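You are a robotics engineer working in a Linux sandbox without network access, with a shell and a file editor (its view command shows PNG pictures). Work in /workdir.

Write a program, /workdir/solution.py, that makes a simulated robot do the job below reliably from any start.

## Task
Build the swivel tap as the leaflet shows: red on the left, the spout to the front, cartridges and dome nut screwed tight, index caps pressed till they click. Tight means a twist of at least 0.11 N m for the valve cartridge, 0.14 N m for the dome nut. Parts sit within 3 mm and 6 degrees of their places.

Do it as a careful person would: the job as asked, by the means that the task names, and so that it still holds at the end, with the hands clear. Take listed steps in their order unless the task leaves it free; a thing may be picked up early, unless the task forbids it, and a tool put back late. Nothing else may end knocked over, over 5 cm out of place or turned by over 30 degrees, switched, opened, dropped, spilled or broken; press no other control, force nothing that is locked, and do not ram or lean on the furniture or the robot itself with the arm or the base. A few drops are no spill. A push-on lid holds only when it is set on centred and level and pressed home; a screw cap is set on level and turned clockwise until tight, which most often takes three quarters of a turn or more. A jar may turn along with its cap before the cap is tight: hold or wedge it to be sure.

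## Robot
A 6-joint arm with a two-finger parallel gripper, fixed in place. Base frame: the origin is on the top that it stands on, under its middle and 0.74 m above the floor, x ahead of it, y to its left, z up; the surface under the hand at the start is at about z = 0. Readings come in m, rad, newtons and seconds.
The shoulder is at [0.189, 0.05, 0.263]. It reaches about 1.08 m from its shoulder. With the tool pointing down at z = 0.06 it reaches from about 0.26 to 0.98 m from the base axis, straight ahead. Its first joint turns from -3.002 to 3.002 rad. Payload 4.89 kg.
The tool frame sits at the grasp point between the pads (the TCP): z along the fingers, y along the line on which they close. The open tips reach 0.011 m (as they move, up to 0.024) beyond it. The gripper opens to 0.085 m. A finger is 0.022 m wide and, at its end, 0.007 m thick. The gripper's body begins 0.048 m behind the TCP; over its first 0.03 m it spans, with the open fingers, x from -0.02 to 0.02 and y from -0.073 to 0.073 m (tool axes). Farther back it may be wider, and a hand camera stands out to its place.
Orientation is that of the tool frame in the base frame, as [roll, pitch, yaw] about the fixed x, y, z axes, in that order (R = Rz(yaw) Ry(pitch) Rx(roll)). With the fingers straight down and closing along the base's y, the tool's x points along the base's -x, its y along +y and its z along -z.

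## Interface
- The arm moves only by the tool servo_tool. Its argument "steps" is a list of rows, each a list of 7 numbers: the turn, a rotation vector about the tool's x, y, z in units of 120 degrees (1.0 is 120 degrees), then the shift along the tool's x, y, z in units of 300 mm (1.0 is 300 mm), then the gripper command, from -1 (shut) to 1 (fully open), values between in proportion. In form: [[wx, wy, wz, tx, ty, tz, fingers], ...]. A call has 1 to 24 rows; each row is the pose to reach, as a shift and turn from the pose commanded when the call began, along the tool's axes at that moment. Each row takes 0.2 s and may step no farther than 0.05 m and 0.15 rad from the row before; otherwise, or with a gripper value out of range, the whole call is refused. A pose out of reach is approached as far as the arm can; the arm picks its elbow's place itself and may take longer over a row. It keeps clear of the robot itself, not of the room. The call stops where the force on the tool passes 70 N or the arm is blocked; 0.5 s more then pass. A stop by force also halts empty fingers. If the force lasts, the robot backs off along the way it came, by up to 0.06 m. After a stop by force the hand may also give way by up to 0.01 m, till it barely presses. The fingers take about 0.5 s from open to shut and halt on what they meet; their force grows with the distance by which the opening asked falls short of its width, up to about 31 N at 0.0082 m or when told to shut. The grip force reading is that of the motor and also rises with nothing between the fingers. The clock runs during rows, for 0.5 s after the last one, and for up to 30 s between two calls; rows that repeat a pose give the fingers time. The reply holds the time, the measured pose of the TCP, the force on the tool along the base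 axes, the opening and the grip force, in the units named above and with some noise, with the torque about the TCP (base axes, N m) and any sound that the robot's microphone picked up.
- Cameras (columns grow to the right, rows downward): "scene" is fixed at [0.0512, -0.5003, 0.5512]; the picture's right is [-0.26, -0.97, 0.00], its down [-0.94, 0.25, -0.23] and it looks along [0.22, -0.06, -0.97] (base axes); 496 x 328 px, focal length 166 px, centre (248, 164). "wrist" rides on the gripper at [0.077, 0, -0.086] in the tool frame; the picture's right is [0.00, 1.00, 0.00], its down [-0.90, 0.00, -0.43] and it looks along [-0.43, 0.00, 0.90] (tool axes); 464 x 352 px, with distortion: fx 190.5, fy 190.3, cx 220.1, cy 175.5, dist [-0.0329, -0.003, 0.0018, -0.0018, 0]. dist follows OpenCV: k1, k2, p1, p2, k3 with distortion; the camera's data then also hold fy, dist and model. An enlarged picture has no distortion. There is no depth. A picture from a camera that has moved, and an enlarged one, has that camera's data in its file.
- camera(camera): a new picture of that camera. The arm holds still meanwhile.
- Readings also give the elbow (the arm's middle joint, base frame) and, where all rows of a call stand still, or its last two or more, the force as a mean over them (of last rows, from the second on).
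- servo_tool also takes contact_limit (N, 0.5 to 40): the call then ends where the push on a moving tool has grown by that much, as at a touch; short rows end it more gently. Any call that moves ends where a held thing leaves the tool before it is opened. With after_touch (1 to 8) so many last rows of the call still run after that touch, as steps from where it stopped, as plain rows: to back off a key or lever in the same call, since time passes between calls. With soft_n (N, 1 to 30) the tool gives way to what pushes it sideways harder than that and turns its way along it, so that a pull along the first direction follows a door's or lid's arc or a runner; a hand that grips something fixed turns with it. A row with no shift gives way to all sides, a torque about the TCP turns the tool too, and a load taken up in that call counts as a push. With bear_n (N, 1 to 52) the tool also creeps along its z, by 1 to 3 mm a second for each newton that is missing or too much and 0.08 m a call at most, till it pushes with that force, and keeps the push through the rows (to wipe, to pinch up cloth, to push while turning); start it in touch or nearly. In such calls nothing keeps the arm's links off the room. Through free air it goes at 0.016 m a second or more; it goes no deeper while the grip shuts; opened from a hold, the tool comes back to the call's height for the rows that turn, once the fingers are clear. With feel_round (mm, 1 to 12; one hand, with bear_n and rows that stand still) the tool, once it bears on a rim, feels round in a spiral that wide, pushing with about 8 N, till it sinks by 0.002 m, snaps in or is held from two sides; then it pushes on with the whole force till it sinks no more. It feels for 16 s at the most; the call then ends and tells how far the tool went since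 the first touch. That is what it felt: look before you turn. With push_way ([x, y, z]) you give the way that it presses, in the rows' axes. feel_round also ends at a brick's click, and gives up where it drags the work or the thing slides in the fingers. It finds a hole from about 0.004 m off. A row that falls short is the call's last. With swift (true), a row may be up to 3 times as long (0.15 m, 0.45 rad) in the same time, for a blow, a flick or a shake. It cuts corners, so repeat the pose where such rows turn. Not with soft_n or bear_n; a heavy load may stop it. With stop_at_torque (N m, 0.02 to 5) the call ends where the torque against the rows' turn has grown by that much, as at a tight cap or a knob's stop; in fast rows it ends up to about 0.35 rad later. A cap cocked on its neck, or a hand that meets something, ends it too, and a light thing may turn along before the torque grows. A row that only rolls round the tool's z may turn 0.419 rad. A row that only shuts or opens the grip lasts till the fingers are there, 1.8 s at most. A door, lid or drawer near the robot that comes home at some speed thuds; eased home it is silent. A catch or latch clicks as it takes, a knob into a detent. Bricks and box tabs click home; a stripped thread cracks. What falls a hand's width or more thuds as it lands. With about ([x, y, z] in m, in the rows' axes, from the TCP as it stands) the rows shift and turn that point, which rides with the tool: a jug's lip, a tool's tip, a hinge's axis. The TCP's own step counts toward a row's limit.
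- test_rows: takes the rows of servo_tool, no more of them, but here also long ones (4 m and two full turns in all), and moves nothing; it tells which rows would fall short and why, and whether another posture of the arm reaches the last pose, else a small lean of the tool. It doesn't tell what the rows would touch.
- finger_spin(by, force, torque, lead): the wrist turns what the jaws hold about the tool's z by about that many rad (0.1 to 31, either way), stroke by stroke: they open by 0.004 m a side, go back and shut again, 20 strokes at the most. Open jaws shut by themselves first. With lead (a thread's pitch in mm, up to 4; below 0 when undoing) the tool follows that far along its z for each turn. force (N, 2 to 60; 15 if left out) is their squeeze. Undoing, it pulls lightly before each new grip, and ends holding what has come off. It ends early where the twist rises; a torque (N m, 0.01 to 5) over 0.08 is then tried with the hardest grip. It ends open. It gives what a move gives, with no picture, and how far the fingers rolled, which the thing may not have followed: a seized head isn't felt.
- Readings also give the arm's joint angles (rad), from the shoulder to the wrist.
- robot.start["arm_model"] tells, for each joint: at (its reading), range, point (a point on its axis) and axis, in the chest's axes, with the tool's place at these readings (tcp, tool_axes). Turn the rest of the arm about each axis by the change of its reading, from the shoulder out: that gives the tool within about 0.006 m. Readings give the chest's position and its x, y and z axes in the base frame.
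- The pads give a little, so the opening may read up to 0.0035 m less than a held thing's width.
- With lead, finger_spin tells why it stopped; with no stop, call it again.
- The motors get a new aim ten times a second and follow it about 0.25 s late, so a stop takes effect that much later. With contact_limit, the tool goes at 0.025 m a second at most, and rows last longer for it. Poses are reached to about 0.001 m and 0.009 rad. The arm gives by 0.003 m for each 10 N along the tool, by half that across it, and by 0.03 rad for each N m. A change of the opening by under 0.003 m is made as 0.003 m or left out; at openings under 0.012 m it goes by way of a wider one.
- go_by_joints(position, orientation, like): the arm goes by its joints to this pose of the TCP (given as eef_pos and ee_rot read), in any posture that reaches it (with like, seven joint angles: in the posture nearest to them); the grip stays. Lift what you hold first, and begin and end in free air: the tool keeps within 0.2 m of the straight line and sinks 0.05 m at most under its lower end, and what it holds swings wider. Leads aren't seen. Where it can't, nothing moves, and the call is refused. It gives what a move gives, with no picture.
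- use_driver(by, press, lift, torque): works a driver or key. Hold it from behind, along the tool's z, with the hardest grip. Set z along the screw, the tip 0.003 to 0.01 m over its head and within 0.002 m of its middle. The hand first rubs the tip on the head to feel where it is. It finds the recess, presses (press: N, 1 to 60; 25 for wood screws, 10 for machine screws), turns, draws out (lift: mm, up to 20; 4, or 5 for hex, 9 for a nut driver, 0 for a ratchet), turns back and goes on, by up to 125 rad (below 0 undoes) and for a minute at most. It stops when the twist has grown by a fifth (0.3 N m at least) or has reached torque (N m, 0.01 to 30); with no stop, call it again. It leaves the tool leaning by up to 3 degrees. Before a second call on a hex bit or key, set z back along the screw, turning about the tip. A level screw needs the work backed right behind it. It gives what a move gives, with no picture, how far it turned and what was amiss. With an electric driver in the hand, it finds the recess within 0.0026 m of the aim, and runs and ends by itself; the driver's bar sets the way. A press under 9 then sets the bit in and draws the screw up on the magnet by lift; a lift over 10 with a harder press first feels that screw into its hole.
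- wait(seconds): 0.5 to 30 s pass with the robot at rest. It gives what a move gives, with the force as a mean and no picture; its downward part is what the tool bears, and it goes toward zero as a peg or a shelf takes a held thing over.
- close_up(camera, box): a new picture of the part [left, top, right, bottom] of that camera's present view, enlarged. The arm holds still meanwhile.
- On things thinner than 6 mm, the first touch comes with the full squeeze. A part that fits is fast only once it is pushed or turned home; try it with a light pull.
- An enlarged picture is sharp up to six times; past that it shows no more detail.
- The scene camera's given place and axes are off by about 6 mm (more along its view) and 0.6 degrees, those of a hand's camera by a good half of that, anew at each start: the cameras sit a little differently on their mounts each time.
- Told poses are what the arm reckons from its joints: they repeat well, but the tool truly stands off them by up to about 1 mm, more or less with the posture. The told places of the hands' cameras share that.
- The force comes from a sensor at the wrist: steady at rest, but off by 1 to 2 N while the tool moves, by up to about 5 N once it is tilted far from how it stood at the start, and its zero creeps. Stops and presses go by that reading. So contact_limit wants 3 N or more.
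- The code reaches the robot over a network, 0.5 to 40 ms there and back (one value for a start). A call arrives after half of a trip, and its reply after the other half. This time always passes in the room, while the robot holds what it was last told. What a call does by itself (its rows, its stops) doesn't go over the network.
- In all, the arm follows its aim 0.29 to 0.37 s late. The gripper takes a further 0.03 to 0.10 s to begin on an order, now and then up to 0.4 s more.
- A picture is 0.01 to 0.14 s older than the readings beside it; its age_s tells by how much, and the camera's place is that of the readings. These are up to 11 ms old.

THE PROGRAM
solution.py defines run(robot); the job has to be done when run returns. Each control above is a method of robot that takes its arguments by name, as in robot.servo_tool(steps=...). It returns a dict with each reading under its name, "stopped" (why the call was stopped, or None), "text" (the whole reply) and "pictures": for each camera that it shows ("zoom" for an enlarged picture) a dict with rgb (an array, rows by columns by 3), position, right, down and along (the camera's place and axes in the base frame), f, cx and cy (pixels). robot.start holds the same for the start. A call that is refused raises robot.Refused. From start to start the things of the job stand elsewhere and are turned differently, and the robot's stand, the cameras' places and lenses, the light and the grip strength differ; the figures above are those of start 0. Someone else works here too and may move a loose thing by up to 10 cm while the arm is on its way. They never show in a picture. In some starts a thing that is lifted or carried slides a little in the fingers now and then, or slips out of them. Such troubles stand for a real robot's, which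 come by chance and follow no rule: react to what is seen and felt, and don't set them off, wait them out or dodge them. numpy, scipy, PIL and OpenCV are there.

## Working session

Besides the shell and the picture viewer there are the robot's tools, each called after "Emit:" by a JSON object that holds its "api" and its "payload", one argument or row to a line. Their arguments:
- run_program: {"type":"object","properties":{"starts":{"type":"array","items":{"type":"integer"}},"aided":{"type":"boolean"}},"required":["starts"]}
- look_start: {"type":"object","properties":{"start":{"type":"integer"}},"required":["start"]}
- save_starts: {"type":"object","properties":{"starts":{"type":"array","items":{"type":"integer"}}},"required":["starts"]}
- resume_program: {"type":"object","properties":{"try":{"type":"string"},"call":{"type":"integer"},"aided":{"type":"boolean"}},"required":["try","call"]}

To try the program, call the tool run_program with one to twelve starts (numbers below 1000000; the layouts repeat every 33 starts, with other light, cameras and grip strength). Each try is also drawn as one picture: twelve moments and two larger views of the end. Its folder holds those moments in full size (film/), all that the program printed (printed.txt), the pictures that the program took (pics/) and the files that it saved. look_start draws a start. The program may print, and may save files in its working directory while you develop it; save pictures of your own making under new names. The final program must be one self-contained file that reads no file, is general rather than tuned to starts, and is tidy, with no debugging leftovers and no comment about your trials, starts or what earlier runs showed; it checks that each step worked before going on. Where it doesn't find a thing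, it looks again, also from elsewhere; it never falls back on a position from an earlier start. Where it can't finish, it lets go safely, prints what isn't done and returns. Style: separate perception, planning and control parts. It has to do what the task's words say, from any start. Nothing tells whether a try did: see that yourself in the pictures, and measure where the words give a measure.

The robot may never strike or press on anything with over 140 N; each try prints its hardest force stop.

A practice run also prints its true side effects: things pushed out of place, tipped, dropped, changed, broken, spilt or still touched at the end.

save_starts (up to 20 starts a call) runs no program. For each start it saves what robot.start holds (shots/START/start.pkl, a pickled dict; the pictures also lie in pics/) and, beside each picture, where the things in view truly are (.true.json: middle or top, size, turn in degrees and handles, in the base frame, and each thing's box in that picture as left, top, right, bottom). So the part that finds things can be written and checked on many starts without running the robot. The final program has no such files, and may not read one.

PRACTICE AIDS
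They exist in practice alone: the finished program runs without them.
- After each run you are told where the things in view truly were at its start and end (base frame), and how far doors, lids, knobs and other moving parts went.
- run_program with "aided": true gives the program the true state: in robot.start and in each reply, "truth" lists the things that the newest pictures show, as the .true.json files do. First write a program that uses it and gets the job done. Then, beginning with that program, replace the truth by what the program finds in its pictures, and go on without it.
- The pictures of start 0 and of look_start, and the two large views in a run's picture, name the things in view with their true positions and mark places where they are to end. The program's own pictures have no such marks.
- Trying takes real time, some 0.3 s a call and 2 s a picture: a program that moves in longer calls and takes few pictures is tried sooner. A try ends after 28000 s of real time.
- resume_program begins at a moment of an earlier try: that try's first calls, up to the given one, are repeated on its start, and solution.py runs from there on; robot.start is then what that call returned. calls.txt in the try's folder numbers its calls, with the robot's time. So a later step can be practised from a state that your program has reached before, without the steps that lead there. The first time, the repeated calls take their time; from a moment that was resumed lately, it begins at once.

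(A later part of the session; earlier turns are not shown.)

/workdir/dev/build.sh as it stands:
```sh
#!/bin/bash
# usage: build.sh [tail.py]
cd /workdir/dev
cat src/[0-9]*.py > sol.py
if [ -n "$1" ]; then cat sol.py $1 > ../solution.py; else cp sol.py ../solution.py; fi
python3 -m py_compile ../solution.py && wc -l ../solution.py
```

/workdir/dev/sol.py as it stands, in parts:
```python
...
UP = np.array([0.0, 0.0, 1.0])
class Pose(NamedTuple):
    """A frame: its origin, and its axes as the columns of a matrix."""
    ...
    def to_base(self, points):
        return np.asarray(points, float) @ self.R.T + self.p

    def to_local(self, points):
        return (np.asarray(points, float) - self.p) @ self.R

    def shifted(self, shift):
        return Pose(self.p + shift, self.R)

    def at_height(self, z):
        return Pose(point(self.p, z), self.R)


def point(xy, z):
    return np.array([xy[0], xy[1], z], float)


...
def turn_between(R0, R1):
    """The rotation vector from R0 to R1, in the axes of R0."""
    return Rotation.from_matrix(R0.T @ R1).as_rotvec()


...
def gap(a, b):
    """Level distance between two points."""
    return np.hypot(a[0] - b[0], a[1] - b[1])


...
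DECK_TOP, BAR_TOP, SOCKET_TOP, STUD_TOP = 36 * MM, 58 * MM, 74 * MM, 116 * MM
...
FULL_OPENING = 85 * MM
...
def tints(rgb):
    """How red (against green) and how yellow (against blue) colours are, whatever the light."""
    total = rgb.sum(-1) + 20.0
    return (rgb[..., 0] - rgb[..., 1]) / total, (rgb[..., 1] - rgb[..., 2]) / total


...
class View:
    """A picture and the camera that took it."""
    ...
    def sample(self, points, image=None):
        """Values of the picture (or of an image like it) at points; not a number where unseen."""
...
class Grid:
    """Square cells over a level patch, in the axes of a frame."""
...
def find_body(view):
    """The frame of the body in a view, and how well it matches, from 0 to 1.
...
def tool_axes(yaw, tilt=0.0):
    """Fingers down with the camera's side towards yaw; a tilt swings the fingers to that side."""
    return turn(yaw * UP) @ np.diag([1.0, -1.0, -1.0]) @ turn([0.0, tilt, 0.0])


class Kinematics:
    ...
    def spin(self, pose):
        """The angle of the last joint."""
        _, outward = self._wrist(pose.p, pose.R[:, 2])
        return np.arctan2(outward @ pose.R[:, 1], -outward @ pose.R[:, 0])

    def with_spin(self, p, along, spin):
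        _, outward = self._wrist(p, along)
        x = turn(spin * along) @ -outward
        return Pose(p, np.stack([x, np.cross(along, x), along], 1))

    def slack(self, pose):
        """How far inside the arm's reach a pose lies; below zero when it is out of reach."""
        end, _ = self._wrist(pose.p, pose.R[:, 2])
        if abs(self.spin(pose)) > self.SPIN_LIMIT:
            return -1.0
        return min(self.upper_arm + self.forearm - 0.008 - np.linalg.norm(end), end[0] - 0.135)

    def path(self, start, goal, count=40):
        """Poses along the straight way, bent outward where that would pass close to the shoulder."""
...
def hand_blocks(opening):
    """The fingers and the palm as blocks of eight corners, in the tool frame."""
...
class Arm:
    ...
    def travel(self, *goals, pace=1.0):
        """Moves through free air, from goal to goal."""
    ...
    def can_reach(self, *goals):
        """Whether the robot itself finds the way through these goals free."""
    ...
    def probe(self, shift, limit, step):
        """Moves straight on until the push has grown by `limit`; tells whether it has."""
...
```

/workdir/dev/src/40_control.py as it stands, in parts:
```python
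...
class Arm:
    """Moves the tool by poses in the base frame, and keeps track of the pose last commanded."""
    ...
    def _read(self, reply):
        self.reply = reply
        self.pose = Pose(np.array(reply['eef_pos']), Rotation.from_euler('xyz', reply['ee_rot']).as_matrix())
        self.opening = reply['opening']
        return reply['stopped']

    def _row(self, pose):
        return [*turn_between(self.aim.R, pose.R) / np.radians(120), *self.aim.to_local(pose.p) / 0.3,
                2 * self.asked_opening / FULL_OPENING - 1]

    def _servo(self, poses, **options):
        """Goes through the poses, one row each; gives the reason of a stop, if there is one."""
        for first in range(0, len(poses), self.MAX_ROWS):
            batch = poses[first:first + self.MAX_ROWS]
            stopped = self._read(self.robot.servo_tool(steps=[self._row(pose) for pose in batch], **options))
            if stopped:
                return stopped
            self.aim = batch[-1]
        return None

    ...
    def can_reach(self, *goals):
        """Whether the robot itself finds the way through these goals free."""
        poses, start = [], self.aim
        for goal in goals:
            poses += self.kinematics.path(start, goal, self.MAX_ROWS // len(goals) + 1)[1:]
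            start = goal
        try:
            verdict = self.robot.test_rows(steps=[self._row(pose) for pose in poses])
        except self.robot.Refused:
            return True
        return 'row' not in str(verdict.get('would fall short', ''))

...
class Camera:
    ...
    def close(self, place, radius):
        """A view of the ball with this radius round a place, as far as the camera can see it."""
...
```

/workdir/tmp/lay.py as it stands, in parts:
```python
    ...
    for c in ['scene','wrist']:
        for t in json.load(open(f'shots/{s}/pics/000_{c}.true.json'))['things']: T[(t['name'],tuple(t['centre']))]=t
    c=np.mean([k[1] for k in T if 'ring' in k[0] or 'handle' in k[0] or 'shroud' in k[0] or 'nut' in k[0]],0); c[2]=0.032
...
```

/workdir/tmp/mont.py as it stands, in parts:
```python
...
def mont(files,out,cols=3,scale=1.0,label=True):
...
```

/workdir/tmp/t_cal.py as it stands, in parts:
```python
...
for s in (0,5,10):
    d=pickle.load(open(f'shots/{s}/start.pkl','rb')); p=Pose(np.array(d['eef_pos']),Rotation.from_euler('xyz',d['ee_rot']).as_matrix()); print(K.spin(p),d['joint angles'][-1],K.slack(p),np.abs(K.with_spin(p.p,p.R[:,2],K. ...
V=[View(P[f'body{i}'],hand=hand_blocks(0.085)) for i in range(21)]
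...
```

View /workdir/tmp/a.png

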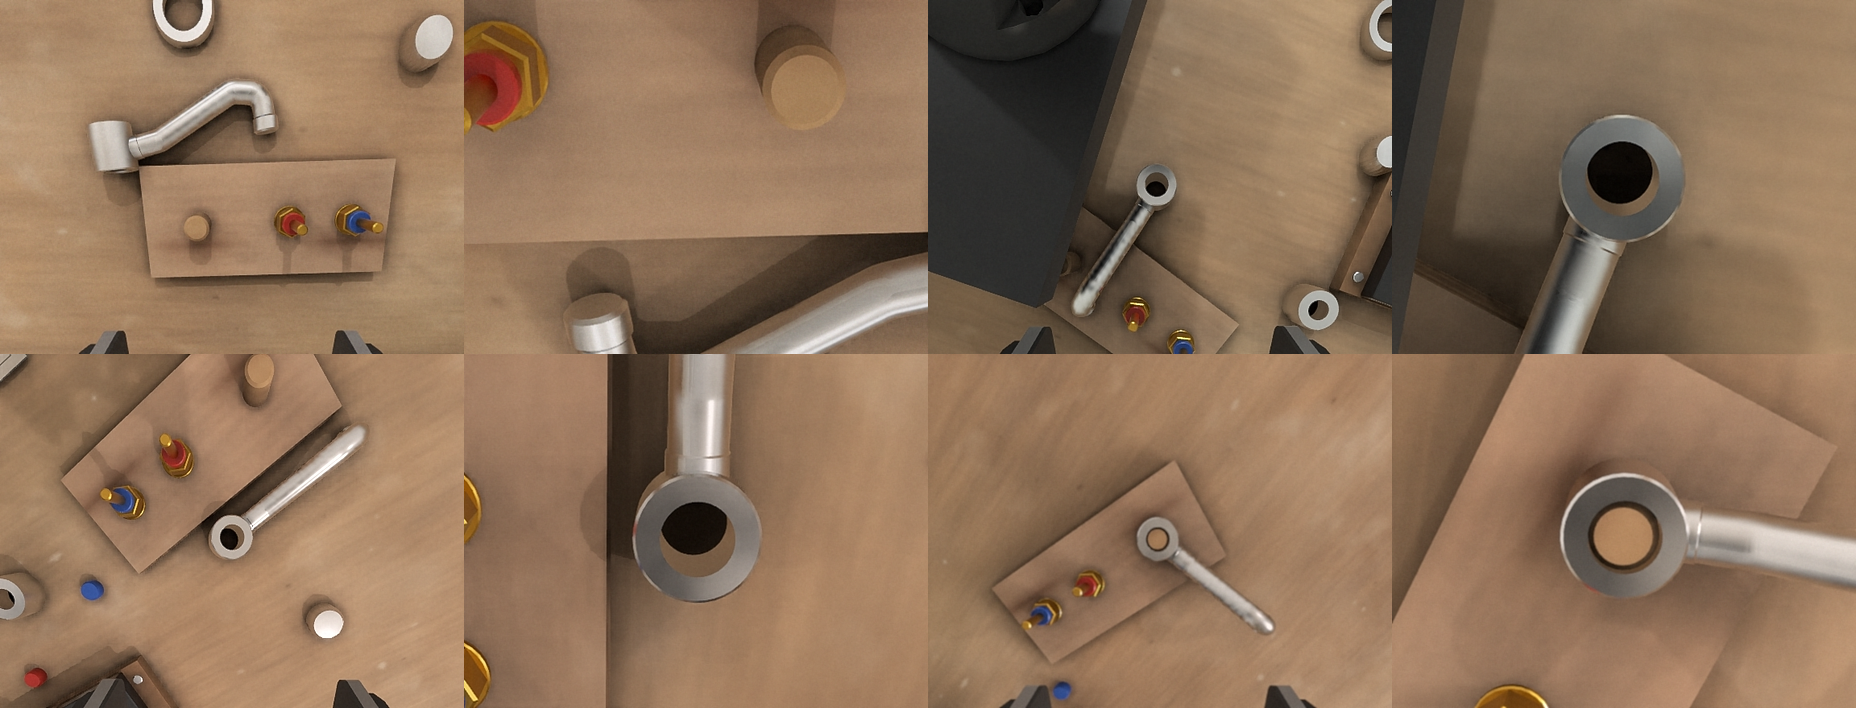

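View /workdir/runs/015_start10/film.png

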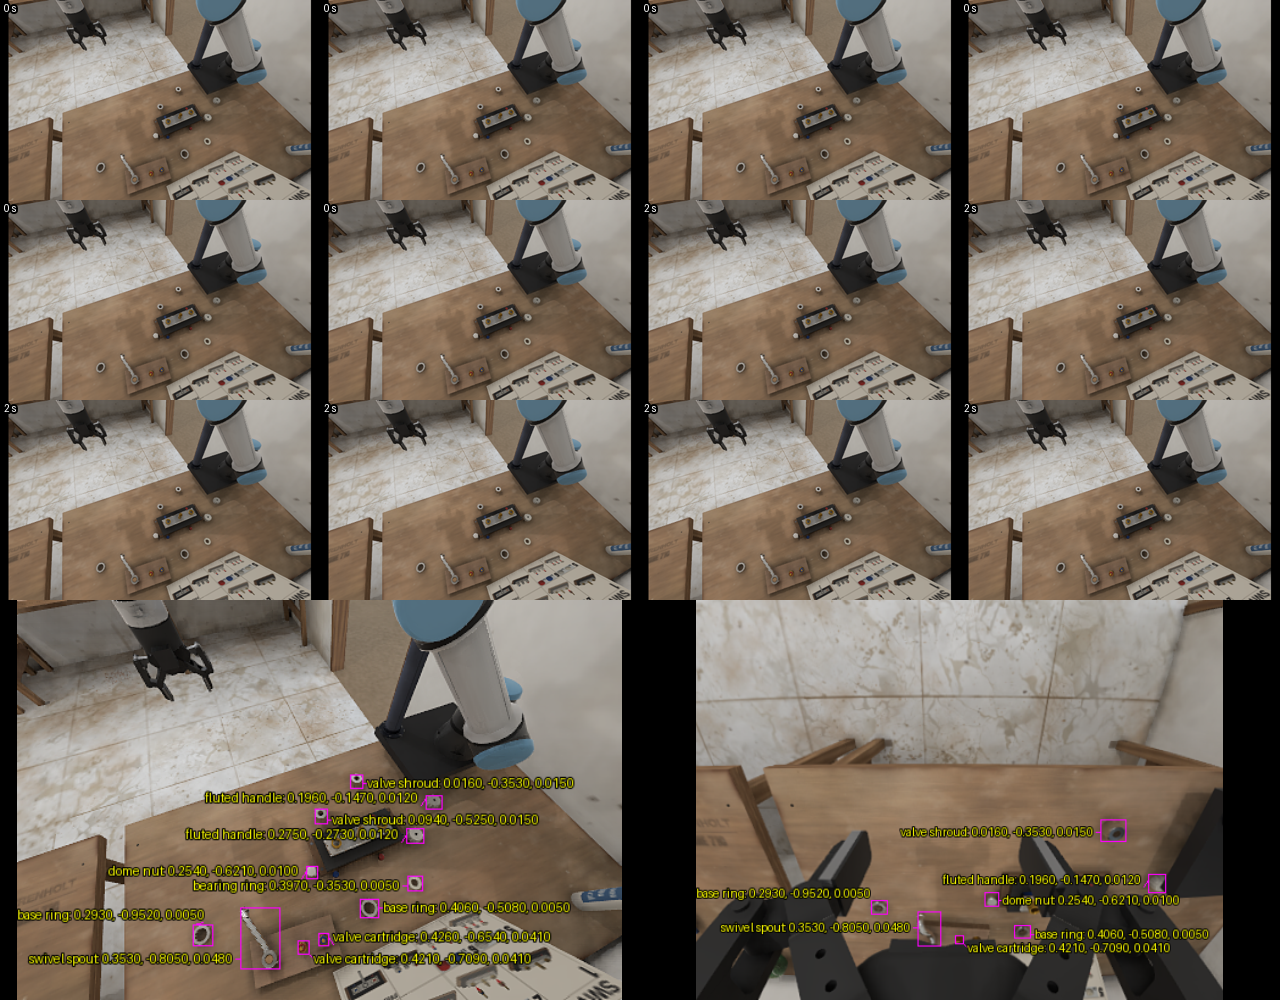

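```bash
cd /workdir; python3 - <<'E'
s=open('dev/src/40_control.py').read()
s=s.replace('''    def _row(self, pose):
        return [*turn_between(self.aim.R, pose.R) / np.radians(120), *self.aim.to_local(pose.p) / 0.3,
                2 * self.asked_opening / FULL_OPENING - 1]
''','''    def _rows(self, poses):
        """The poses as rows; a turn goes on past half a circle the way it began."""
        rows, before = [], np.zeros(3)
        for pose in poses:
            rotation = turn_between(self.aim.R, pose.R)
            other_way = rotation * (1 - 2 * np.pi / max(np.linalg.norm(rotation), 1e-9))
            if rotation.any() and np.linalg.norm(other_way - before) < np.linalg.norm(rotation - before):
                rotation = other_way
            before = rotation
            rows.append([*rotation / np.radians(120), *self.aim.to_local(pose.p) / 0.3,
                         2 * self.asked_opening / FULL_OPENING - 1])
        return rows
''')
s=s.replace("steps=[self._row(pose) for pose in batch]","steps=self._rows(batch)").replace("steps=[self._row(pose) for pose in poses]","steps=self._rows(poses)")
open('dev/src/40_control.py','w').write(s)
E
cat > dev/probe.py <<'E'
def run(robot):
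    arm=Arm(robot); kin=arm.kinematics; f=open('log.txt','w')
    def T(tag,*goals):
        poses,start=[],arm.aim
        for g in goals: poses+=kin.path(start,g,24//len(goals)+1)[1:]; start=g
        try: r=robot.test_rows(steps=arm._rows(poses))['text']
        except robot.Refused as e: r='REFUSED '+str(e)
        print(tag,round(kin.slack(goals[-1]),3),r[:330],file=f); return r
    a=arm.aim; G=kin.with_spin(np.array([0.25,-0.45,0.32]),-UP,-1.2)
    T('direct',G)
    for d in([0.02,0,0],[0,0.05,0],[0,0,0.1],[0,0,-0.1],[0.1,0,0],[0,-0.05,0],[0,0.3,0]): T(str(d),a.shifted(d))
    for z in(0.15,0.25,0.45,0.6): T(f'via {z}',a.at_height(z),G.at_height(z),G)
    try:
        r=robot.go_by_joints(position=list(G.p),orientation=list(Rotation.from_matrix(G.R).as_euler('xyz')))
        print(r['text'],file=f); arm._read(r); arm.aim=arm.pose
    except robot.Refused as e: print('gbj',e,file=f)
    for spin in(-2.8,-2,0,2,2.8): T(f'spin{spin}',kin.with_spin(arm.aim.p,-UP,spin))
    for pl in([0.196,-0.147,0.025],[0.016,-0.353,0.033],[0.2,-0.097,0.05]):
      for tilt in(-40,-30,-20,-10,0,10,20,30,40):
        row=''
        for yaw in np.radians(np.arange(0,360,20)):
            g=Pose(np.array(pl),tool_axes(yaw,np.radians(tilt)))
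            if abs(kin.spin(g))>2.9: row+='   .   '; continue
            r=T(f'   {pl} {tilt} {np.degrees(yaw):.0f}',g.at_height(0.2),g)
            row+=f"{kin.slack(g)*1e3:5.0f}{'x' if 'row ' in r else 'o'} "
        print('MAP',pl,tilt,row,file=f)
    f.close()
E
dev/build.sh probe.py
```

```text
791 ../solution.py
```

Emit:
{"api": "run_program", "payload": {
  "starts": [10],
  "aided": true
}}

```text
start 10: the program ran to its end; ended at 9 s after 451 calls; force stops 0; side effects: none; picture: runs/016_start10/film.png
truly, at the start (base frame, m): base ring middle [0.293, -0.952, 0.005], turned -110.0 degrees; valve shroud middle [0.016, -0.353, 0.015], turned -139.0 degrees; fluted handle middle [0.275, -0.273, 0.012], turned 15.0 degrees; base ring middle [0.406, -0.508, 0.005], turned -98.0 degrees; valve shroud middle [0.094, -0.525, 0.015], turned -122.0 degrees; fluted handle middle [0.196, -0.147, 0.012], turned 169.0 degrees; bearing ring middle [0.397, -0.353, 0.005], turned 74.0 degrees; swivel spout middle [0.353, -0.805, 0.048], turned -75.0 degrees; valve cartridge middle [0.421, -0.709, 0.041], turned -96.0 degrees; valve cartridge middle [0.426, -0.654, 0.041], turned -96.0 degrees; dome nut middle [0.254, -0.621, 0.01], turned -46.0 degrees
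truly, at the end (base frame, m): base ring middle [0.293, -0.952, 0.005], turned -110.0 degrees; valve shroud middle [0.016, -0.353, 0.015], turned -139.0 degrees; fluted handle middle [0.275, -0.273, 0.012], turned 15.0 degrees; base ring middle [0.406, -0.508, 0.005], turned -98.0 degrees; valve shroud middle [0.094, -0.525, 0.015], turned -122.0 degrees; fluted handle middle [0.196, -0.147, 0.012], turned 169.0 degrees; bearing ring middle [0.397, -0.353, 0.005], turned 74.0 degrees; swivel spout middle [0.353, -0.805, 0.048], turned -75.0 degrees; valve cartridge middle [0.421, -0.709, 0.041], turned -96.0 degrees; index cap middle [0.294, -0.406, 0.006], turned -8.0 degrees; valve cartridge middle [0.426, -0.654, 0.041], turned -96.0 degrees; index cap middle [0.288, -0.556, 0.006], turned -78.0 degrees; dome nut middle [0.254, -0.621, 0.01], turned -46.0 degrees; leaflet middle [0.597, -0.45, 0.133], turned -90.0 degrees
```

```bash
cd /workdir; grep -v '^   ' runs/016_start10/log.txt | cut -c1-260; grep '^   ' runs/016_start10/log.txt | sed 's/.*(row [0-9]*: //; s/short by.*//' | grep -v '^   ' | sort | uniq -c | sort -rn | head
```

```text
direct 0.235 would fall short: row 1, 2, 3, 4, 5, 6, 7, 8, 9, 10, 11, 12, 13, 14, 15, 16, 17, 18, 19, 20, 21, 22, 23, 24 (row 1: the arm would meet the robot's body; short by 0.022 m and 0.017 rad; another posture of the arm reaches the last pose)
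[0.02, 0, 0] 0.057 every row is in reach
[0, 0.05, 0] 0.094 would fall short: row 2, 3, 4, 5, 6, 7, 8, 9, 10, 11, 12, 13, 14, 15, 16, 17, 18, 19, 20, 21, 22, 23, 24 (row 2: the arm would meet the robot's body; short by 0.004 m and 0.0 rad; no clear posture reaches the last pose from here; it does wit
[0, 0, 0.1] 0.002 every row is in reach
[0, 0, -0.1] 0.089 every row is in reach
[0.1, 0, 0] 0.075 every row is in reach
[0, -0.05, 0] 0.008 every row is in reach
[0, 0.3, 0] 0.265 would fall short: row 1, 2, 3, 4, 5, 6, 7, 8, 9, 10, 11, 12, 13, 14, 15, 16, 17, 18, 19, 20, 21, 22, 23, 24 (row 1: the arm would meet the robot's body; short by 0.013 m and 0.0 rad; no clear posture reaches the last pose from here)
via 0.15 0.235 every row is in reach
via 0.25 0.235 would fall short: row 9, 10, 11, 12, 13, 14, 15, 16, 17, 18, 19, 20, 21, 22, 23, 24 (row 9: the arm would meet the robot's body; short by 0.05 m and 0.052 rad; another posture of the arm reaches the last pose)
via 0.45 0.235 would fall short: row 9, 10, 11, 12, 13, 14, 15, 16, 17, 18, 19, 20, 21, 22, 23, 24 (row 9: the arm would meet the robot's body; short by 0.039 m and 0.035 rad; another posture of the arm reaches the last pose)
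via 0.6 0.235 would fall short: row 5, 6, 7, 8, 9, 10 (row 5: joint 3 at its end (1 is at the shoulder); short by 0.032 m and 0.0 rad; another posture of the arm reaches the last pose)
t: 3.3
eef_pos: [0.2492, -0.4504, 0.3201]
ee_rot: [-3.14, 0.002, 2.897]
force: [0.3, -0.6, -0.2]
ft_torque: [0.06, 0.02, 0.02]
opening: 0.0851
grip_force: 0.1
joint angles: [-1.45, -0.003, 0.0, 1.902, 1.899, 1.571, -1.206]
elbow: [0.067, 0.0032, 0.6881]
chest position: [0.0, -0.0001, 0.2632]
chest axes: [[1.0, 0.0, 0.0], [0.0, 1.0, 0.0], [0.0, 0.0, 1.0]]
spin-2.8 0.235 every row is in reach
spin-2 0.235 every row is in reach
spin0 0.235 every row is in reach
spin2 0.235 every row is in reach
spin2.8 0.235 every row is in reach
MAP [0.196, -0.147, 0.025] -40    74x    36x   -12x   -66x  -129x  -212x  -220x  -227x    .      .     -66x    -6x    .      .      .      .     114x   100x 
MAP [0.196, -0.147, 0.025] -30    34x     2x   -37x   -83x  -139x  -223x  -231x  -233x  -225x  -162x   -91x   -38x     4x    .      .      67x    67x    56x 
MAP [0.196, -0.147, 0.025] -20    -7x   -30x   -60x   -94x  -135x  -196x  -234x  -235x  -232x  -152x  -104x   -65x   -33x    .      .      18x    18x    10x 
MAP [0.196, -0.147, 0.025] -10   -47x   -61x   -78x   -97x  -116x  -135x  -148x  -150x  -141x  -123x  -103x   -82x   -64x    .      .     -33x   -33x   -37x 
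MAP [0.196, -0.147, 0.025] 0   -86x   -86x   -86x   -86x   -86x   -86x   -86x   -86x   -86x   -86x   -86x   -86x   -86x    .      .     -86x   -86x   -86x 
MAP [0.196, -0.147, 0.025] 10  -123x  -103x   -82x   -64x   -49x   -38x   -33x   -33x   -37x   -47x   -61x   -78x   -97x  -116x    .    -148x  -150x  -141x 
MAP [0.196, -0.147, 0.025] 20  -152x  -104x   -65x   -33x    -8x     9x    18x    18x    10x    -7x   -30x   -60x   -94x  -135x  -196x  -234x  -235x  -232x 
MAP [0.196, -0.147, 0.025] 30  -162x   -91x   -38x     4x    35x    57x    67x    67x    56x    34x     2x   -37x   -83x  -139x  -223x  -231x  -233x  -225x 
MAP [0.196, -0.147, 0.025] 40  -150x   -66x    -6x    42x    78x   102x   115x   114x   100x    74x    36x   -12x   -66x  -129x    .    -220x  -227x  -213x 
MAP [0.016, -0.353, 0.033] -40   110x    58x    10x   -36x   -69x   -66x   -24x    38x   103x   163x   213x    .      .      .     273x   250x   213x   164x 
MAP [0.016, -0.353, 0.033] -30   101x    59x    20x   -12x   -32x   -29x    -1x    42x    91x   138x   179x    .      .      .     229x   210x   181x   143x 
MAP [0.016, -0.353, 0.033] -20    94x    65x    39x    18x     8x    11x    27x    54x    86x   118x   146x   169x    .     188x   184x   171x   150x   124x 
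MAP [0.016, -0.353, 0.033] -10    92x    77x    64x    54x    50x    52x    59x    72x    87x   103x   118x   130x    .     141x   139x   132x   121x   107x 
MAP [0.016, -0.353, 0.033] 0    94x    94x    94x    94x    94x    94x    94x    94x    94x    94x    94x    94x    .      94x    94x    94x    94x    94x 
MAP [0.016, -0.353, 0.033] 10   103x   118x   130x   138x   141x   139x   132x   121x   107x    92x    77x    64x    .      50x    52x    59x    72x    87x 
MAP [0.016, -0.353, 0.033] 20   118x   146x   169x   183x   188x   184x   171x   150x   124x    94x    65x    39x    .       8x    11x    27x    54x    86x 
MAP [0.016, -0.353, 0.033] 30   138x   179x   209x   228x   235x   229x   210x   181x   143x   101x    59x    20x    .     -32x   -29x    -1x    42x    91x 
MAP [0.016, -0.353, 0.033] 40   163x   213x   250x   273x   281x   273x   250x   213x   164x   110x    58x    10x    .     -69x   -66x   -24x    38x   103x 
MAP [0.2, -0.097, 0.05] -40    60x    31x    -9x   -59x  -116x  -213x  -212x  -220x    .      .      .      .      .      .      .      .      83x    78x 
MAP [0.2, -0.097, 0.05] -30    16x    -9x   -43x   -85x  -137x  -222x  -223x  -233x  -228x    .      .    -101x    .      .      .      .      35x    30x 
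MAP [0.2, -0.097, 0.05] -20   -30x   -50x   -76x  -109x  -153x  -229x  -232x  -235x  -234x  -230x  -190x  -128x   -87x    .      .     -21x   -16x   -19x 
MAP [0.2, -0.097, 0.05] -10   -78x   -90x  -106x  -126x  -151x  -181x  -235x  -235x  -235x  -202x  -167x  -139x  -116x    .      .     -73x   -69x   -71x 
MAP [0.2, -0.097, 0.05] 0  -130x  -130x  -130x  -130x  -130x  -130x  -130x  -130x  -130x  -130x  -130x  -130x  -130x    .      .    -130x  -130x  -130x 
MAP [0.2, -0.097, 0.05] 10  -202x  -167x  -139x  -116x   -96x   -82x   -73x   -69x   -71x   -78x   -90x  -106x  -126x  -151x    .    -235x  -235x  -235x 
MAP [0.2, -0.097, 0.05] 20  -230x  -190x  -128x   -87x   -57x   -35x   -21x   -16x   -19x   -30x   -50x   -76x  -109x  -153x  -229x  -232x  -235x  -234x 
MAP [0.2, -0.097, 0.05] 30  -222x  -179x  -101x   -52x   -15x    12x    29x    35x    30x    16x    -9x   -43x   -85x  -137x    .    -223x  -233x  -228x 
MAP [0.2, -0.097, 0.05] 40  -212x  -144x   -67x   -13x    28x    58x    76x    83x    78x    60x    31x    -9x   -59x  -116x    .      .    -220x  -212x 
    373 the arm would meet the robot's body; 
```

```bash
cd /workdir; python3 - <<'E'
import pickle,json,numpy as np
D={}
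for s in (0,10,13,15,18,8,14):
    d=pickle.load(open(f'shots/{s}/start.pkl','rb')); T={}
    for c in ['scene','wrist']:
        for t in json.load(open(f'shots/{s}/pics/000_{c}.true.json'))['things']: T[(t['name'],tuple(t['centre']))]=t
    L=[]
    for (n,c),t in T.items():
        if n in('leaflet','peg stand') or 'tape' in n or 'sealant' in n: continue
        z=0.03; yaws=None
        if 'spout' in n:
            a=np.radians(t['yaw']-90); c=np.array(c[:2])-0.062*np.array([np.cos(a),np.sin(a)]); z=t['centre'][2]+0.02; yaws=t['yaw']
        if 'cartr' in n: z=0.044
        r=np.hypot(c[0]-0.06,c[1])
        if r<0.33 or r>0.89 or c[0]<0.2: L.append((n,[round(float(c[0]),3),round(float(c[1]),3),z],yaws))
    D[tuple(d['eef_pos'][:2])]=L
open('dev/probe.py','w').write('PARTS='+repr(D)+'''
def run(robot):
    arm=Arm(robot); kin=arm.kinematics; f=open('log.txt','w')
    def T(*goals):
        poses,start=[],arm.aim
        for g in goals: poses+=kin.path(start,g,24//len(goals)+1)[1:]; start=g
        try: return robot.test_rows(steps=arm._rows(poses))['text']
        except robot.Refused as e: return 'REFUSED '+str(e)
    body,_=find_body(View(robot.start['pictures']['scene']))
    G=kin.with_spin(point(body.p,0.3),-UP,0.0)
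    if arm.can_reach(G): arm.travel(G)
    else:
        r=robot.go_by_joints(position=list(G.p),orientation=list(Rotation.from_matrix(G.R).as_euler('xyz'))); arm._read(r); arm.aim=arm.pose
    key=min(PARTS,key=lambda k:gap(k,robot.start['eef_pos']))
    for n,pl,y0 in PARTS[key]:
      print(n,pl,y0,file=f)
      for tilt in(0,-10,10,-20,20,-30,30,-40,40):
        row=''; ok=0
        for yaw in (np.radians(np.arange(0,360,20)) if y0 is None else np.radians([y0,y0+180])):
            g=Pose(np.array(pl),tool_axes(yaw,np.radians(tilt)))
            if abs(kin.spin(g))>2.9: row+='    .  '; continue
            if kin.slack(g)<-0.09: row+='    -  '; continue
            r=T(g.at_height(0.19),g)
            c='o' if 'every row' in r else ('b' if "robot's body" in r else 'j' if 'joint' in r else '?')+('P' if 'another posture' in r else '')
            ok+=c=='o'
            row+=f"{kin.slack(g)*1e3:5.0f}{c:2}"
        print(f'  {tilt:3}',row,file=f)
        if ok>=4 or (ok and y0 is not None): break
    f.close()
''')
E
dev/build.sh probe.py
```

```text
793 ../solution.py
```

Emit:
{"api": "run_program", "payload": {
  "starts": [0,10,13,15,18],
  "aided": true
}}

```text
start 0: the program ran to its end; ended at 6 s after 172 calls; force stops 0; side effects: none; picture: runs/017_start0/film.png
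truly, at the start (base frame, m): base ring middle [0.237, -0.647, 0.005], turned 29.0 degrees; valve shroud middle [0.479, -0.86, 0.015], turned -99.0 degrees; fluted handle middle [0.459, -0.671, 0.012], turned -44.0 degrees; base ring middle [0.389, -0.449, 0.005], turned 71.0 degrees; valve shroud middle [0.139, -0.383, 0.015], turned 55.0 degrees; fluted handle middle [0.329, -0.754, 0.012], turned -54.0 degrees; bearing ring middle [0.492, -0.775, 0.005], turned 110.0 degrees; swivel spout middle [-0.006, -0.365, 0.048], turned 149.0 degrees; valve cartridge middle [0.012, -0.481, 0.041], turned 129.0 degrees; index cap middle [0.205, -0.591, 0.006], turned 172.0 degrees; valve cartridge middle [0.046, -0.524, 0.041], turned 129.0 degrees; index cap middle [0.166, -0.617, 0.006], turned 118.0 degrees; dome nut middle [0.136, -0.289, 0.01], turned -78.0 degrees
truly, at the end (base frame, m): base ring middle [0.237, -0.647, 0.005], turned 29.0 degrees; valve shroud middle [0.479, -0.86, 0.015], turned -99.0 degrees; fluted handle middle [0.459, -0.671, 0.012], turned -44.0 degrees; base ring middle [0.389, -0.449, 0.005], turned 71.0 degrees; valve shroud middle [0.139, -0.383, 0.015], turned 55.0 degrees; fluted handle middle [0.329, -0.754, 0.012], turned -54.0 degrees; bearing ring middle [0.492, -0.775, 0.005], turned 110.0 degrees; swivel spout middle [-0.006, -0.365, 0.048], turned 149.0 degrees; valve cartridge middle [0.012, -0.481, 0.041], turned 129.0 degrees; index cap middle [0.205, -0.591, 0.006], turned 172.0 degrees; valve cartridge middle [0.046, -0.524, 0.041], turned 129.0 degrees; index cap middle [0.166, -0.617, 0.006], turned 118.0 degrees; dome nut middle [0.136, -0.289, 0.01], turned -78.0 degrees; leaflet middle [0.02, -0.777, 0.133],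 turned 135.0 degrees; peg stand middle [0.0, -0.465, 0.027], turned 129.0 degrees

start 10: the program ran to its end; ended at 6 s after 220 calls; force stops 0; side effects: none; picture: runs/017_start10/film.png
truly, at the start (base frame, m): base ring middle [0.293, -0.952, 0.005], turned -110.0 degrees; valve shroud middle [0.016, -0.353, 0.015], turned -139.0 degrees; fluted handle middle [0.275, -0.273, 0.012], turned 15.0 degrees; base ring middle [0.406, -0.508, 0.005], turned -98.0 degrees; valve shroud middle [0.094, -0.525, 0.015], turned -122.0 degrees; fluted handle middle [0.196, -0.147, 0.012], turned 169.0 degrees; bearing ring middle [0.397, -0.353, 0.005], turned 74.0 degrees; swivel spout middle [0.353, -0.805, 0.048], turned -75.0 degrees; valve cartridge middle [0.421, -0.709, 0.041], turned -96.0 degrees; valve cartridge middle [0.426, -0.654, 0.041], turned -96.0 degrees; dome nut middle [0.254, -0.621, 0.01], turned -46.0 degrees
truly, at the end (base frame, m): base ring middle [0.293, -0.952, 0.005], turned -110.0 degrees; valve shroud middle [0.016, -0.353, 0.015], turned -139.0 degrees; fluted handle middle [0.275, -0.273, 0.012], turned 15.0 degrees; base ring middle [0.406, -0.508, 0.005], turned -98.0 degrees; valve shroud middle [0.094, -0.525, 0.015], turned -122.0 degrees; fluted handle middle [0.196, -0.147, 0.012], turned 169.0 degrees; bearing ring middle [0.397, -0.353, 0.005], turned 74.0 degrees; swivel spout middle [0.353, -0.805, 0.048], turned -75.0 degrees; valve cartridge middle [0.421, -0.709, 0.041], turned -96.0 degrees; index cap middle [0.294, -0.406, 0.006], turned -8.0 degrees; valve cartridge middle [0.426, -0.654, 0.041], turned -96.0 degrees; index cap middle [0.288, -0.556, 0.006], turned -78.0 degrees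; dome nut middle [0.254, -0.621, 0.01], turned -46.0 degrees; leaflet middle [0.597, -0.45, 0.133], turned -90.0 degrees; peg stand middle [0.419, -0.729, 0.027], turned -96.0 degrees

start 13: the program ran to its end; ended at 6 s after 74 calls; force stops 0; side effects: none; picture: runs/017_start13/film.png
truly, at the start (base frame, m): base ring middle [0.352, 0.111, 0.005], turned 8.0 degrees; valve shroud middle [0.726, -0.172, 0.015], turned -82.0 degrees; fluted handle middle [0.533, -0.256, 0.012], turned -88.0 degrees; base ring middle [0.656, 0.083, 0.005], turned -102.0 degrees; valve shroud middle [0.382, -0.153, 0.015], turned -23.0 degrees; fluted handle middle [0.386, -0.236, 0.012], turned -120.0 degrees; bearing ring middle [0.816, -0.055, 0.005], turned 128.0 degrees; swivel spout middle [0.185, -0.157, 0.032], turned -13.0 degrees; valve cartridge middle [0.22, -0.214, 0.041], turned 163.0 degrees; index cap middle [0.579, -0.172, 0.006], turned 179.0 degrees; valve cartridge middle [0.272, -0.23, 0.041], turned 163.0 degrees; index cap middle [0.535, -0.198, 0.006], turned 149.0 degrees; dome nut middle [0.391, 0.006, 0.01], turned 163.0 degrees
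truly, at the end (base frame, m): base ring middle [0.352, 0.111, 0.005], turned 8.0 degrees; valve shroud middle [0.726, -0.172, 0.015], turned -82.0 degrees; fluted handle middle [0.533, -0.256, 0.012], turned -88.0 degrees; base ring middle [0.656, 0.083, 0.005], turned -102.0 degrees; valve shroud middle [0.382, -0.153, 0.015], turned -23.0 degrees; fluted handle middle [0.386, -0.236, 0.012], turned -120.0 degrees; bearing ring middle [0.816, -0.055, 0.005], turned 128.0 degrees; valve cartridge middle [0.22, -0.214, 0.041], turned 163.0 degrees; index cap middle [0.579, -0.172, 0.006], turned 179.0 degrees; valve cartridge middle [0.272, -0.23, 0.041], turned 163.0 degrees; index cap middle [0.535, -0.198, 0.006], turned 149.0 degrees; dome nut middle [0.391, 0.006, 0.01], turned 163.0 degrees; leaflet middle [0.547, -0.447, 0.133], turned 178.0 degrees

start 15: the program ran to its end; ended at 4 s after 125 calls; force stops 0; side effects: none; picture: runs/017_start15/film.png
truly, at the start (base frame, m): base ring middle [0.417, -0.387, 0.005], turned 158.0 degrees; valve shroud middle [0.54, -0.635, 0.015], turned 127.0 degrees; fluted handle middle [0.548, -0.772, 0.012], turned 81.0 degrees; base ring middle [0.533, -0.472, 0.005], turned -61.0 degrees; valve shroud middle [0.195, -0.399, 0.015], turned -168.0 degrees; fluted handle middle [0.405, -0.633, 0.012], turned 13.0 degrees; bearing ring middle [0.219, -0.582, 0.005], turned -47.0 degrees; swivel spout middle [0.046, -0.316, 0.048], turned 154.0 degrees; valve cartridge middle [0.074, -0.43, 0.041], turned 134.0 degrees; index cap middle [0.317, -0.536, 0.006], turned 113.0 degrees; valve cartridge middle [0.112, -0.47, 0.041], turned 134.0 degrees; dome nut middle [0.171, -0.252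, 0.01], turned 108.0 degrees
truly, at the end (base frame, m): base ring middle [0.417, -0.387, 0.005], turned 158.0 degrees; valve shroud middle [0.54, -0.635, 0.015], turned 127.0 degrees; fluted handle middle [0.548, -0.772, 0.012], turned 81.0 degrees; base ring middle [0.533, -0.472, 0.005], turned -61.0 degrees; valve shroud middle [0.195, -0.399, 0.015], turned -168.0 degrees; fluted handle middle [0.405, -0.633, 0.012], turned 13.0 degrees; bearing ring middle [0.219, -0.582, 0.005], turned -47.0 degrees; swivel spout middle [0.046, -0.316, 0.048], turned 154.0 degrees; valve cartridge middle [0.074, -0.43, 0.041], turned 134.0 degrees; index cap middle [0.317, -0.536, 0.006], turned 113.0 degrees; valve cartridge middle [0.112, -0.47, 0.041], turned 134.0 degrees; index cap middle [0.244, -0.525, 0.006], turned 146.0 degrees; dome nut middle [0.171, -0.252, 0.01], turned 108.0 degrees; peg stand middle [0.06, -0.415, 0.027], turned 134.0 degrees; leaflet middle [0.074, -0.708, 0.133], turned 137.0 degrees

start 18: the program ran to its end; ended at 9 s after 135 calls; force stops 0; side effects: none; picture: runs/017_start18/film.png
truly, at the start (base frame, m): base ring middle [0.398, -0.222, 0.005], turned -100.0 degrees; valve shroud middle [0.794, -0.39, 0.015], turned 106.0 degrees; fluted handle middle [0.669, -0.325, 0.012], turned -108.0 degrees; base ring middle [0.784, -0.193, 0.005], turned 1.0 degrees; valve shroud middle [0.221, -0.097, 0.015], turned 119.0 degrees; fluted handle middle [0.964, -0.309, 0.012], turned 144.0 degrees; bearing ring middle [0.871, -0.209, 0.005], turned -35.0 degrees; swivel spout middle [0.274, -0.315, 0.048], turned -144.0 degrees; valve cartridge middle [0.388, -0.343, 0.041], turned -164.0 degrees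; valve cartridge middle [0.441, -0.328, 0.041], turned -164.0 degrees; dome nut middle [0.293, -0.154, 0.01], turned 166.0 degrees; masking tape roll middle [0.08, -0.558, 0.012], turned -180.0 degrees; peg stand middle [0.369, -0.349, 0.027], turned -164.0 degrees
truly, at the end (base frame, m): base ring middle [0.398, -0.222, 0.005], turned -100.0 degrees; valve shroud middle [0.794, -0.39, 0.015], turned 106.0 degrees; fluted handle middle [0.669, -0.325, 0.012], turned -108.0 degrees; base ring middle [0.784, -0.193, 0.005], turned 1.0 degrees; valve shroud middle [0.221, -0.097, 0.015], turned 119.0 degrees; fluted handle middle [0.964, -0.309, 0.012], turned 144.0 degrees; bearing ring middle [0.871, -0.209, 0.005], turned -35.0 degrees; swivel spout middle [0.274, -0.315, 0.048], turned -144.0 degrees; valve cartridge middle [0.388, -0.343, 0.041], turned -164.0 degrees; index cap middle [0.576, -0.253, 0.006], turned 173.0 degrees; valve cartridge middle [0.441, -0.328, 0.041], turned -164.0 degrees; index cap middle [0.562, -0.296, 0.006], turned -35.0 degrees; dome nut middle [0.293, -0.154, 0.01], turned 166.0 degrees; peg stand middle [0.369, -0.349, 0.027], turned -164.0 degrees; leaflet middle [0.624, -0.541, 0.133], turned 180.0 degrees
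```

```bash
cd /workdir; for s in 0 10 13 15 18; do echo "== $s"; cat runs/017_start$s/log.txt | sed 's/  */ /g'; done
```

```text
== 0
valve shroud [0.479, -0.86, 0.03] None
 0 -38j -38j -38j -38j -38j -38j -38j -38j -38j -38j -38j -38j -38j -38j . . -38j -38j 
 -10 -58j -44j -29j -16j -6jP 1jP 2o -1jP -9jP -21j -35j -50j -64j -74j . . -79j -70j 
 10 -21j -35j -50j -64j -74j -81j -82j -79j -70j -58j -44j -29j -16j -6jP . . -1jP -9jP
 -20 -79j -51j -22j 3o 23o 35o 38o 33o 18o -5jP -33j -63j - - . . - - 
valve shroud [0.139, -0.383, 0.03] None
 0 133o 133o 133o 133o 133o 133o 133o 133o 133o 133o 133o 133o 133o . 133o 133o 133o 133o 
swivel spout [-0.038, -0.418, 0.068] 149.0
 0 173b 173b 
 -10 162b 188b 
 10 188b 162b 
 -20 155b 207b 
 20 207b 155b 
 -30 153b 228o 
valve cartridge [0.012, -0.481, 0.044] None
 0 230b 230b 230b 230b 230b 230b 230b 230b 230b 230b 230b 230b . . 230bP 230b 230b 230b 
 -10 227o 213o 200bP 191b 187b 189b 195b 206b 221b 236b 251b 263b . . 273bP 266o 256o 242o 
valve cartridge [0.046, -0.524, 0.044] None
 0 272o 272o 272o 272o 272o 272o 272o 272o 272o 272o 272o 272o . . 272o 272o 272o 272o 
index cap [0.166, -0.617, 0.03] None
 0 297o 297o 297o 297o 297o 297o 297o 297o 297o 297o 297o 297o 297o . . 297o 297o 297o 
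dome nut [0.136, -0.289, 0.03] None
 0 32b 32b 32o 32o 32o 32o 32o 32o 32bP 32b 32b 32o 32o . 32o 32o 32o 32bP
== 10
base ring [0.293, -0.952, 0.03] None
 0 -62j -62j -62j -62j -62j -62j -62j -62j -62j -62j -62j -62j -62j -62j . -62j -62j -62j 
 -10 -73j -58j -44j -33j -24j -21j -22j -29j -39j -53j -67j -82j - - . - - -86j 
 10 -53j -67j -82j - - - - - -86j -73j -58j -44j -33j -24j . -22j -29j -39j 
 -20 -85j -56j -30j -8jP 8o 15o 12o 1o -19j -45j -75j - - . . - - - 
valve shroud [0.016, -0.353, 0.03] None
 0 94b 94b 94b 94b 94b 94b 94b 94b 94b 94b 94b 94b . 94b 94b 94b 94b 94b 
 -10 92b 77b 64b 54b 50b 52b 59b 72b 87b 103b 118b 130b . 141b 139bP 132b 121b 107b 
 10 103b 118b 130b 138b 141b 139b 132b 121b 107b 92b 77b 64b . 50b 52b 59b 72b 87b 
 -20 94o 65b 39b 18b 8b 11b 27b 54b 86b 118b 146b 169b . 188bP 184b 171o 150o 124o 
valve shroud [0.094, -0.525, 0.03] None
 0 274o 274o 274o 274o 274o 274o 274o 274o 274o 274o 274o 274o 274o . 274o 274o 274o 274o 
fluted handle [0.196, -0.147, 0.03] None
 0 -86bP -86bP -86b -86b -86b -86b -86b -86b -86bP -86bP -86bP -86b -86b . . -86b -86b -86bP
 -10 -47bP -61bP -78b - - - - - - - - -82b -64b . . -33b -33b -37bP
 10 - - -82b -64b -49b -38b -33b -33b -37bP -47bP -61bP -78b - - . - - - 
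 -20 -7b -30bP -60b - - - - - - - - -65b -33b . . 18b 18b 10b 
 20 - - -65b -33b -8b 9b 18b 18b 10b -7b -30bP -60b - - - - - - 
 -30 34o 2b -37bP -83b - - - - - - - -38b 4b . . 67b 67o 56o 
 30 - - -38b 4b 35b 57b 67b 67o 56o 34o 2b -37bP -83b - - - - - 
 -40 74o 36o -12b -66b - - - - . . -66b -6b . . . . 114o 100o 
== 13
base ring [0.352, 0.111, 0.03] None
 0 . 47o 47o 47o 47o 47o 47o 47o 47o 47o 47o 47o 47o 47o 47o 47o 47o 47o 
swivel spout [0.199, -0.097, 0.052000000000000005] -13.0
 0 - - 
 -10 -74bP - 
 10 - -74bP
 -20 -23b - 
 20 - -23b 
 -30 25o - 
valve cartridge [0.22, -0.214, 0.044] None
 0 -4b -4b -4b -4b -4b -4b -4b -4b -4b -4b -4b -4b -4b -4b . -4bP -4bP -4b 
 -10 27o 13b -2b -19bP -34b -46b -52bP -52bP -44bP -31bP -14b 3b 19b 32b . 45o 44o 38o 
valve cartridge [0.272, -0.23, 0.044] None
 0 48o 48o 48o 48o 48o 48o 48o 48o 48o 48o 48o 48o 48o 48o . . 48o 48o 
== 15
fluted handle [0.548, -0.772, 0.03] None
 0 6jP 6jP 6jP 6jP 6jP 6jP 6jP 6jP 6jP 6jP 6jP 6jP 6jP 6jP 6jP . 6jP 6jP
 -10 -18j -4jP 10o 24o 36o 43o 47o 45o 38o 27o 14o -1jP -16j -28j . . -36j -29j 
valve shroud [0.195, -0.399, 0.03] None
 0 164o 164o 164o 164o 164o 164o 164o 164o 164o 164o 164o 164o 164o . . 164o 164o 164o 
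swivel spout [0.019, -0.372, 0.068] 154.0
 0 115b 115b 
 -10 102b 132b 
 10 132b 102b 
 -20 94b 152o 
valve cartridge [0.074, -0.43, 0.044] None
 0 174o 174o 174o 174o 174o 174o 174o 174o 174o 174o 174o 174o . . 174o 174o 174o 174o 
valve cartridge [0.112, -0.47, 0.044] None
 0 219o 219o 219o 219o 219o 219o 219o 219o 219o 219o 219o 219o 219o . 219o 219o 219o 219o 
dome nut [0.171, -0.252, 0.03] None
 0 6b 6b 6b 6b 6b 6b 6b 6b 6b 6b 6b 6b 6b . 6bP 6b 6b 6b 
 -10 28o 12b -4b -19b -32b -41b -43b -37b -26b -11b 7b 23b 37b . . 54o 49o 40o 
== 18
valve shroud [0.221, -0.097, 0.03] None
 0 - - - - - - - - - - - - - - . - - - 
 -10 -54bP -65bP -79bP - - - - - - - - - - -76b . . -47bP -48bP
 10 - - - - -76b -62b -52bP -47bP -48bP -54bP -65bP -79bP - - . - - - 
 -20 -7b -25bP -50bP -81bP - - - - - - - - -73b . . . 5b 3b 
 20 - - - -73b -41b -18b -2b 5b 3b -7b -25bP -50bP -81bP - . - - - 
 -30 39o 15o -18b -58bP - - - - - - - - -42b . . . 54o 52o 
fluted handle [0.964, -0.309, 0.03] None
 0 -37j -37j -37j -37j -37j -37j -37j -37j -37j -37j -37j -37j -37j -37j -37j -37j . . 
 -10 -79j -71j -60j -46j -31j -18j -6jP 1jP 4o 2o -5jP -16j -30j -45j -59j -71j . . 
 10 2o -5jP -16j -30j -45j -59j -71j -78j -81j -79j -71j -60j -46j -31j -18j -6jP . . 
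 -20 - - -84j -57j -28j -2jP 20o 34o 40o 36o 24o 3o -24j -54j -83j - . . 
dome nut [0.293, -0.154, 0.03] None
 0 10b 10b 10b 10b 10b 10b 10b 10b 10b 10b 10b 10b 10b 10b 10b . 10bP 10b 
 -10 51o 40o 27o 11b -5b -20bP -32b -38bP -37bP -29bP -16b -0b 17o 33o 46o . 58o 57o 
```

```bash
cd /workdir; cat > tmp/data.py <<'E'
import sys,time,pickle,glob; sys.path[:0]=['/workdir/dev','/workdir/tmp']
from sol import *; from mont import mont
STARTS=[0,1,3,8,12,13,16,18,19]
def load(s):
    D=pickle.load(open(f'/workdir/runs/015_start{s}/d.pkl','rb')); mount=Pose(*D['mount']); body=Pose(*D['body']); V=[]
    for p in D['pics']:
        if p['tag']=='base': continue
        v=View(p,mount,hand_blocks(p['w'])); v.tag=p['tag']; v.at=p.get('at'); v.zoomed='dist' not in p; V.append(v)
    return body,V,D['truth']
def u8(rgb): return np.clip(np.nan_to_num(rgb),0,255).astype(np.uint8)[:,:,::-1].copy()
E
cat > tmp/t1.py <<'E'
from data import *
ims=[]
for s in STARTS:
    body,V,T=load(s); S=[v for v in V if v.tag=='survey' and v.zoomed]
    g=Grid(body,(0.55,0.4),0.002); A=np.array([v.sample(g.floor) for v in S])
    import warnings; warnings.simplefilter('ignore'); M=np.nanmedian(A,0)
    loc=body.to_local(g.floor); near=(np.abs(loc[...,0])<0.35)&(np.abs(loc[...,1])<0.2)&(np.abs(loc[...,1])>0.08)
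    r,y=tints(M[near]); c=[v for v in V if v.tag=='cal'][0]
    bar=np.nanmean(c.sample(body.to_base([(x,y_,BAR_TOP) for x in(-0.04,0.04) for y_ in(-0.012,0,0.012)])),0)
    print(s,'wood',np.round(np.nanmedian(M[near],0)),np.round([np.nanmedian(r),np.nanmedian(y)],3),np.round(np.nanpercentile(r+y,[5,25,75,95]),3),'bar',np.round(bar),np.round(tints(bar),3),[round(float(np.nanmedian(a[near].mean(-1)))) for a in A])
    im=u8(M)[::-1].copy(); cv2.putText(im,str(s),(5,25),0,1,(0,255,255),2); ims.append(im)
mont(ims,'tmp/a.png',3)
E
python3 tmp/t1.py
```

```text
0 wood [173. 151. 118.] [0.048 0.072] [0.072 0.115 0.125 0.132] bar [196. 201. 190.] [-0.009  0.018] [146, 149, 149, 138, 145, 160]
1 wood [171. 136. 103.] [0.083 0.077] [0.097 0.153 0.164 0.171] bar [164. 155. 143.] [0.018 0.024] [135, 134, 140, 131, 140, 140]
3 wood [164. 129.  98.] [0.086 0.075] [0.122 0.154 0.166 0.174] bar [185. 176. 167.] [0.016 0.017] [132, 127, 124, 127, 130, 143]
8 wood [166. 134. 102.] [0.076 0.076] [0.133 0.146 0.157 0.163] bar [184. 178. 169.] [0.011 0.017] [131, 130, 133, 138, 143, 138]
12 wood [168. 138. 112.] [0.07 0.06] [0.113 0.124 0.135 0.146] bar [162. 158. 159.] [ 0.01  -0.004] [144, 126, 142, 150, 137, 150]
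13 wood [160. 133. 103.] [0.064 0.073] [0.098 0.131 0.142 0.148] bar [138. 137. 132.] [0.001 0.012] [133, 139, 129, 125, 125, 132]
16 wood [145. 120.  97.] [0.064 0.063] [0.065 0.12  0.133 0.141] bar [123. 122. 119.] [0.003 0.008] [128, 109, 119, 129, 130, 139]
18 wood [154. 126. 100.] [0.071 0.067] [0.12  0.131 0.142 0.148] bar [159. 156. 153.] [0.006 0.006] [134, 124, 130, 123, 128, 127]
19 wood [169. 134. 104.] [0.083 0.073] [0.08  0.149 0.161 0.167] bar [201. 191. 183.] [0.016 0.015] [133, 136, 130, 132, 137, 163]
```

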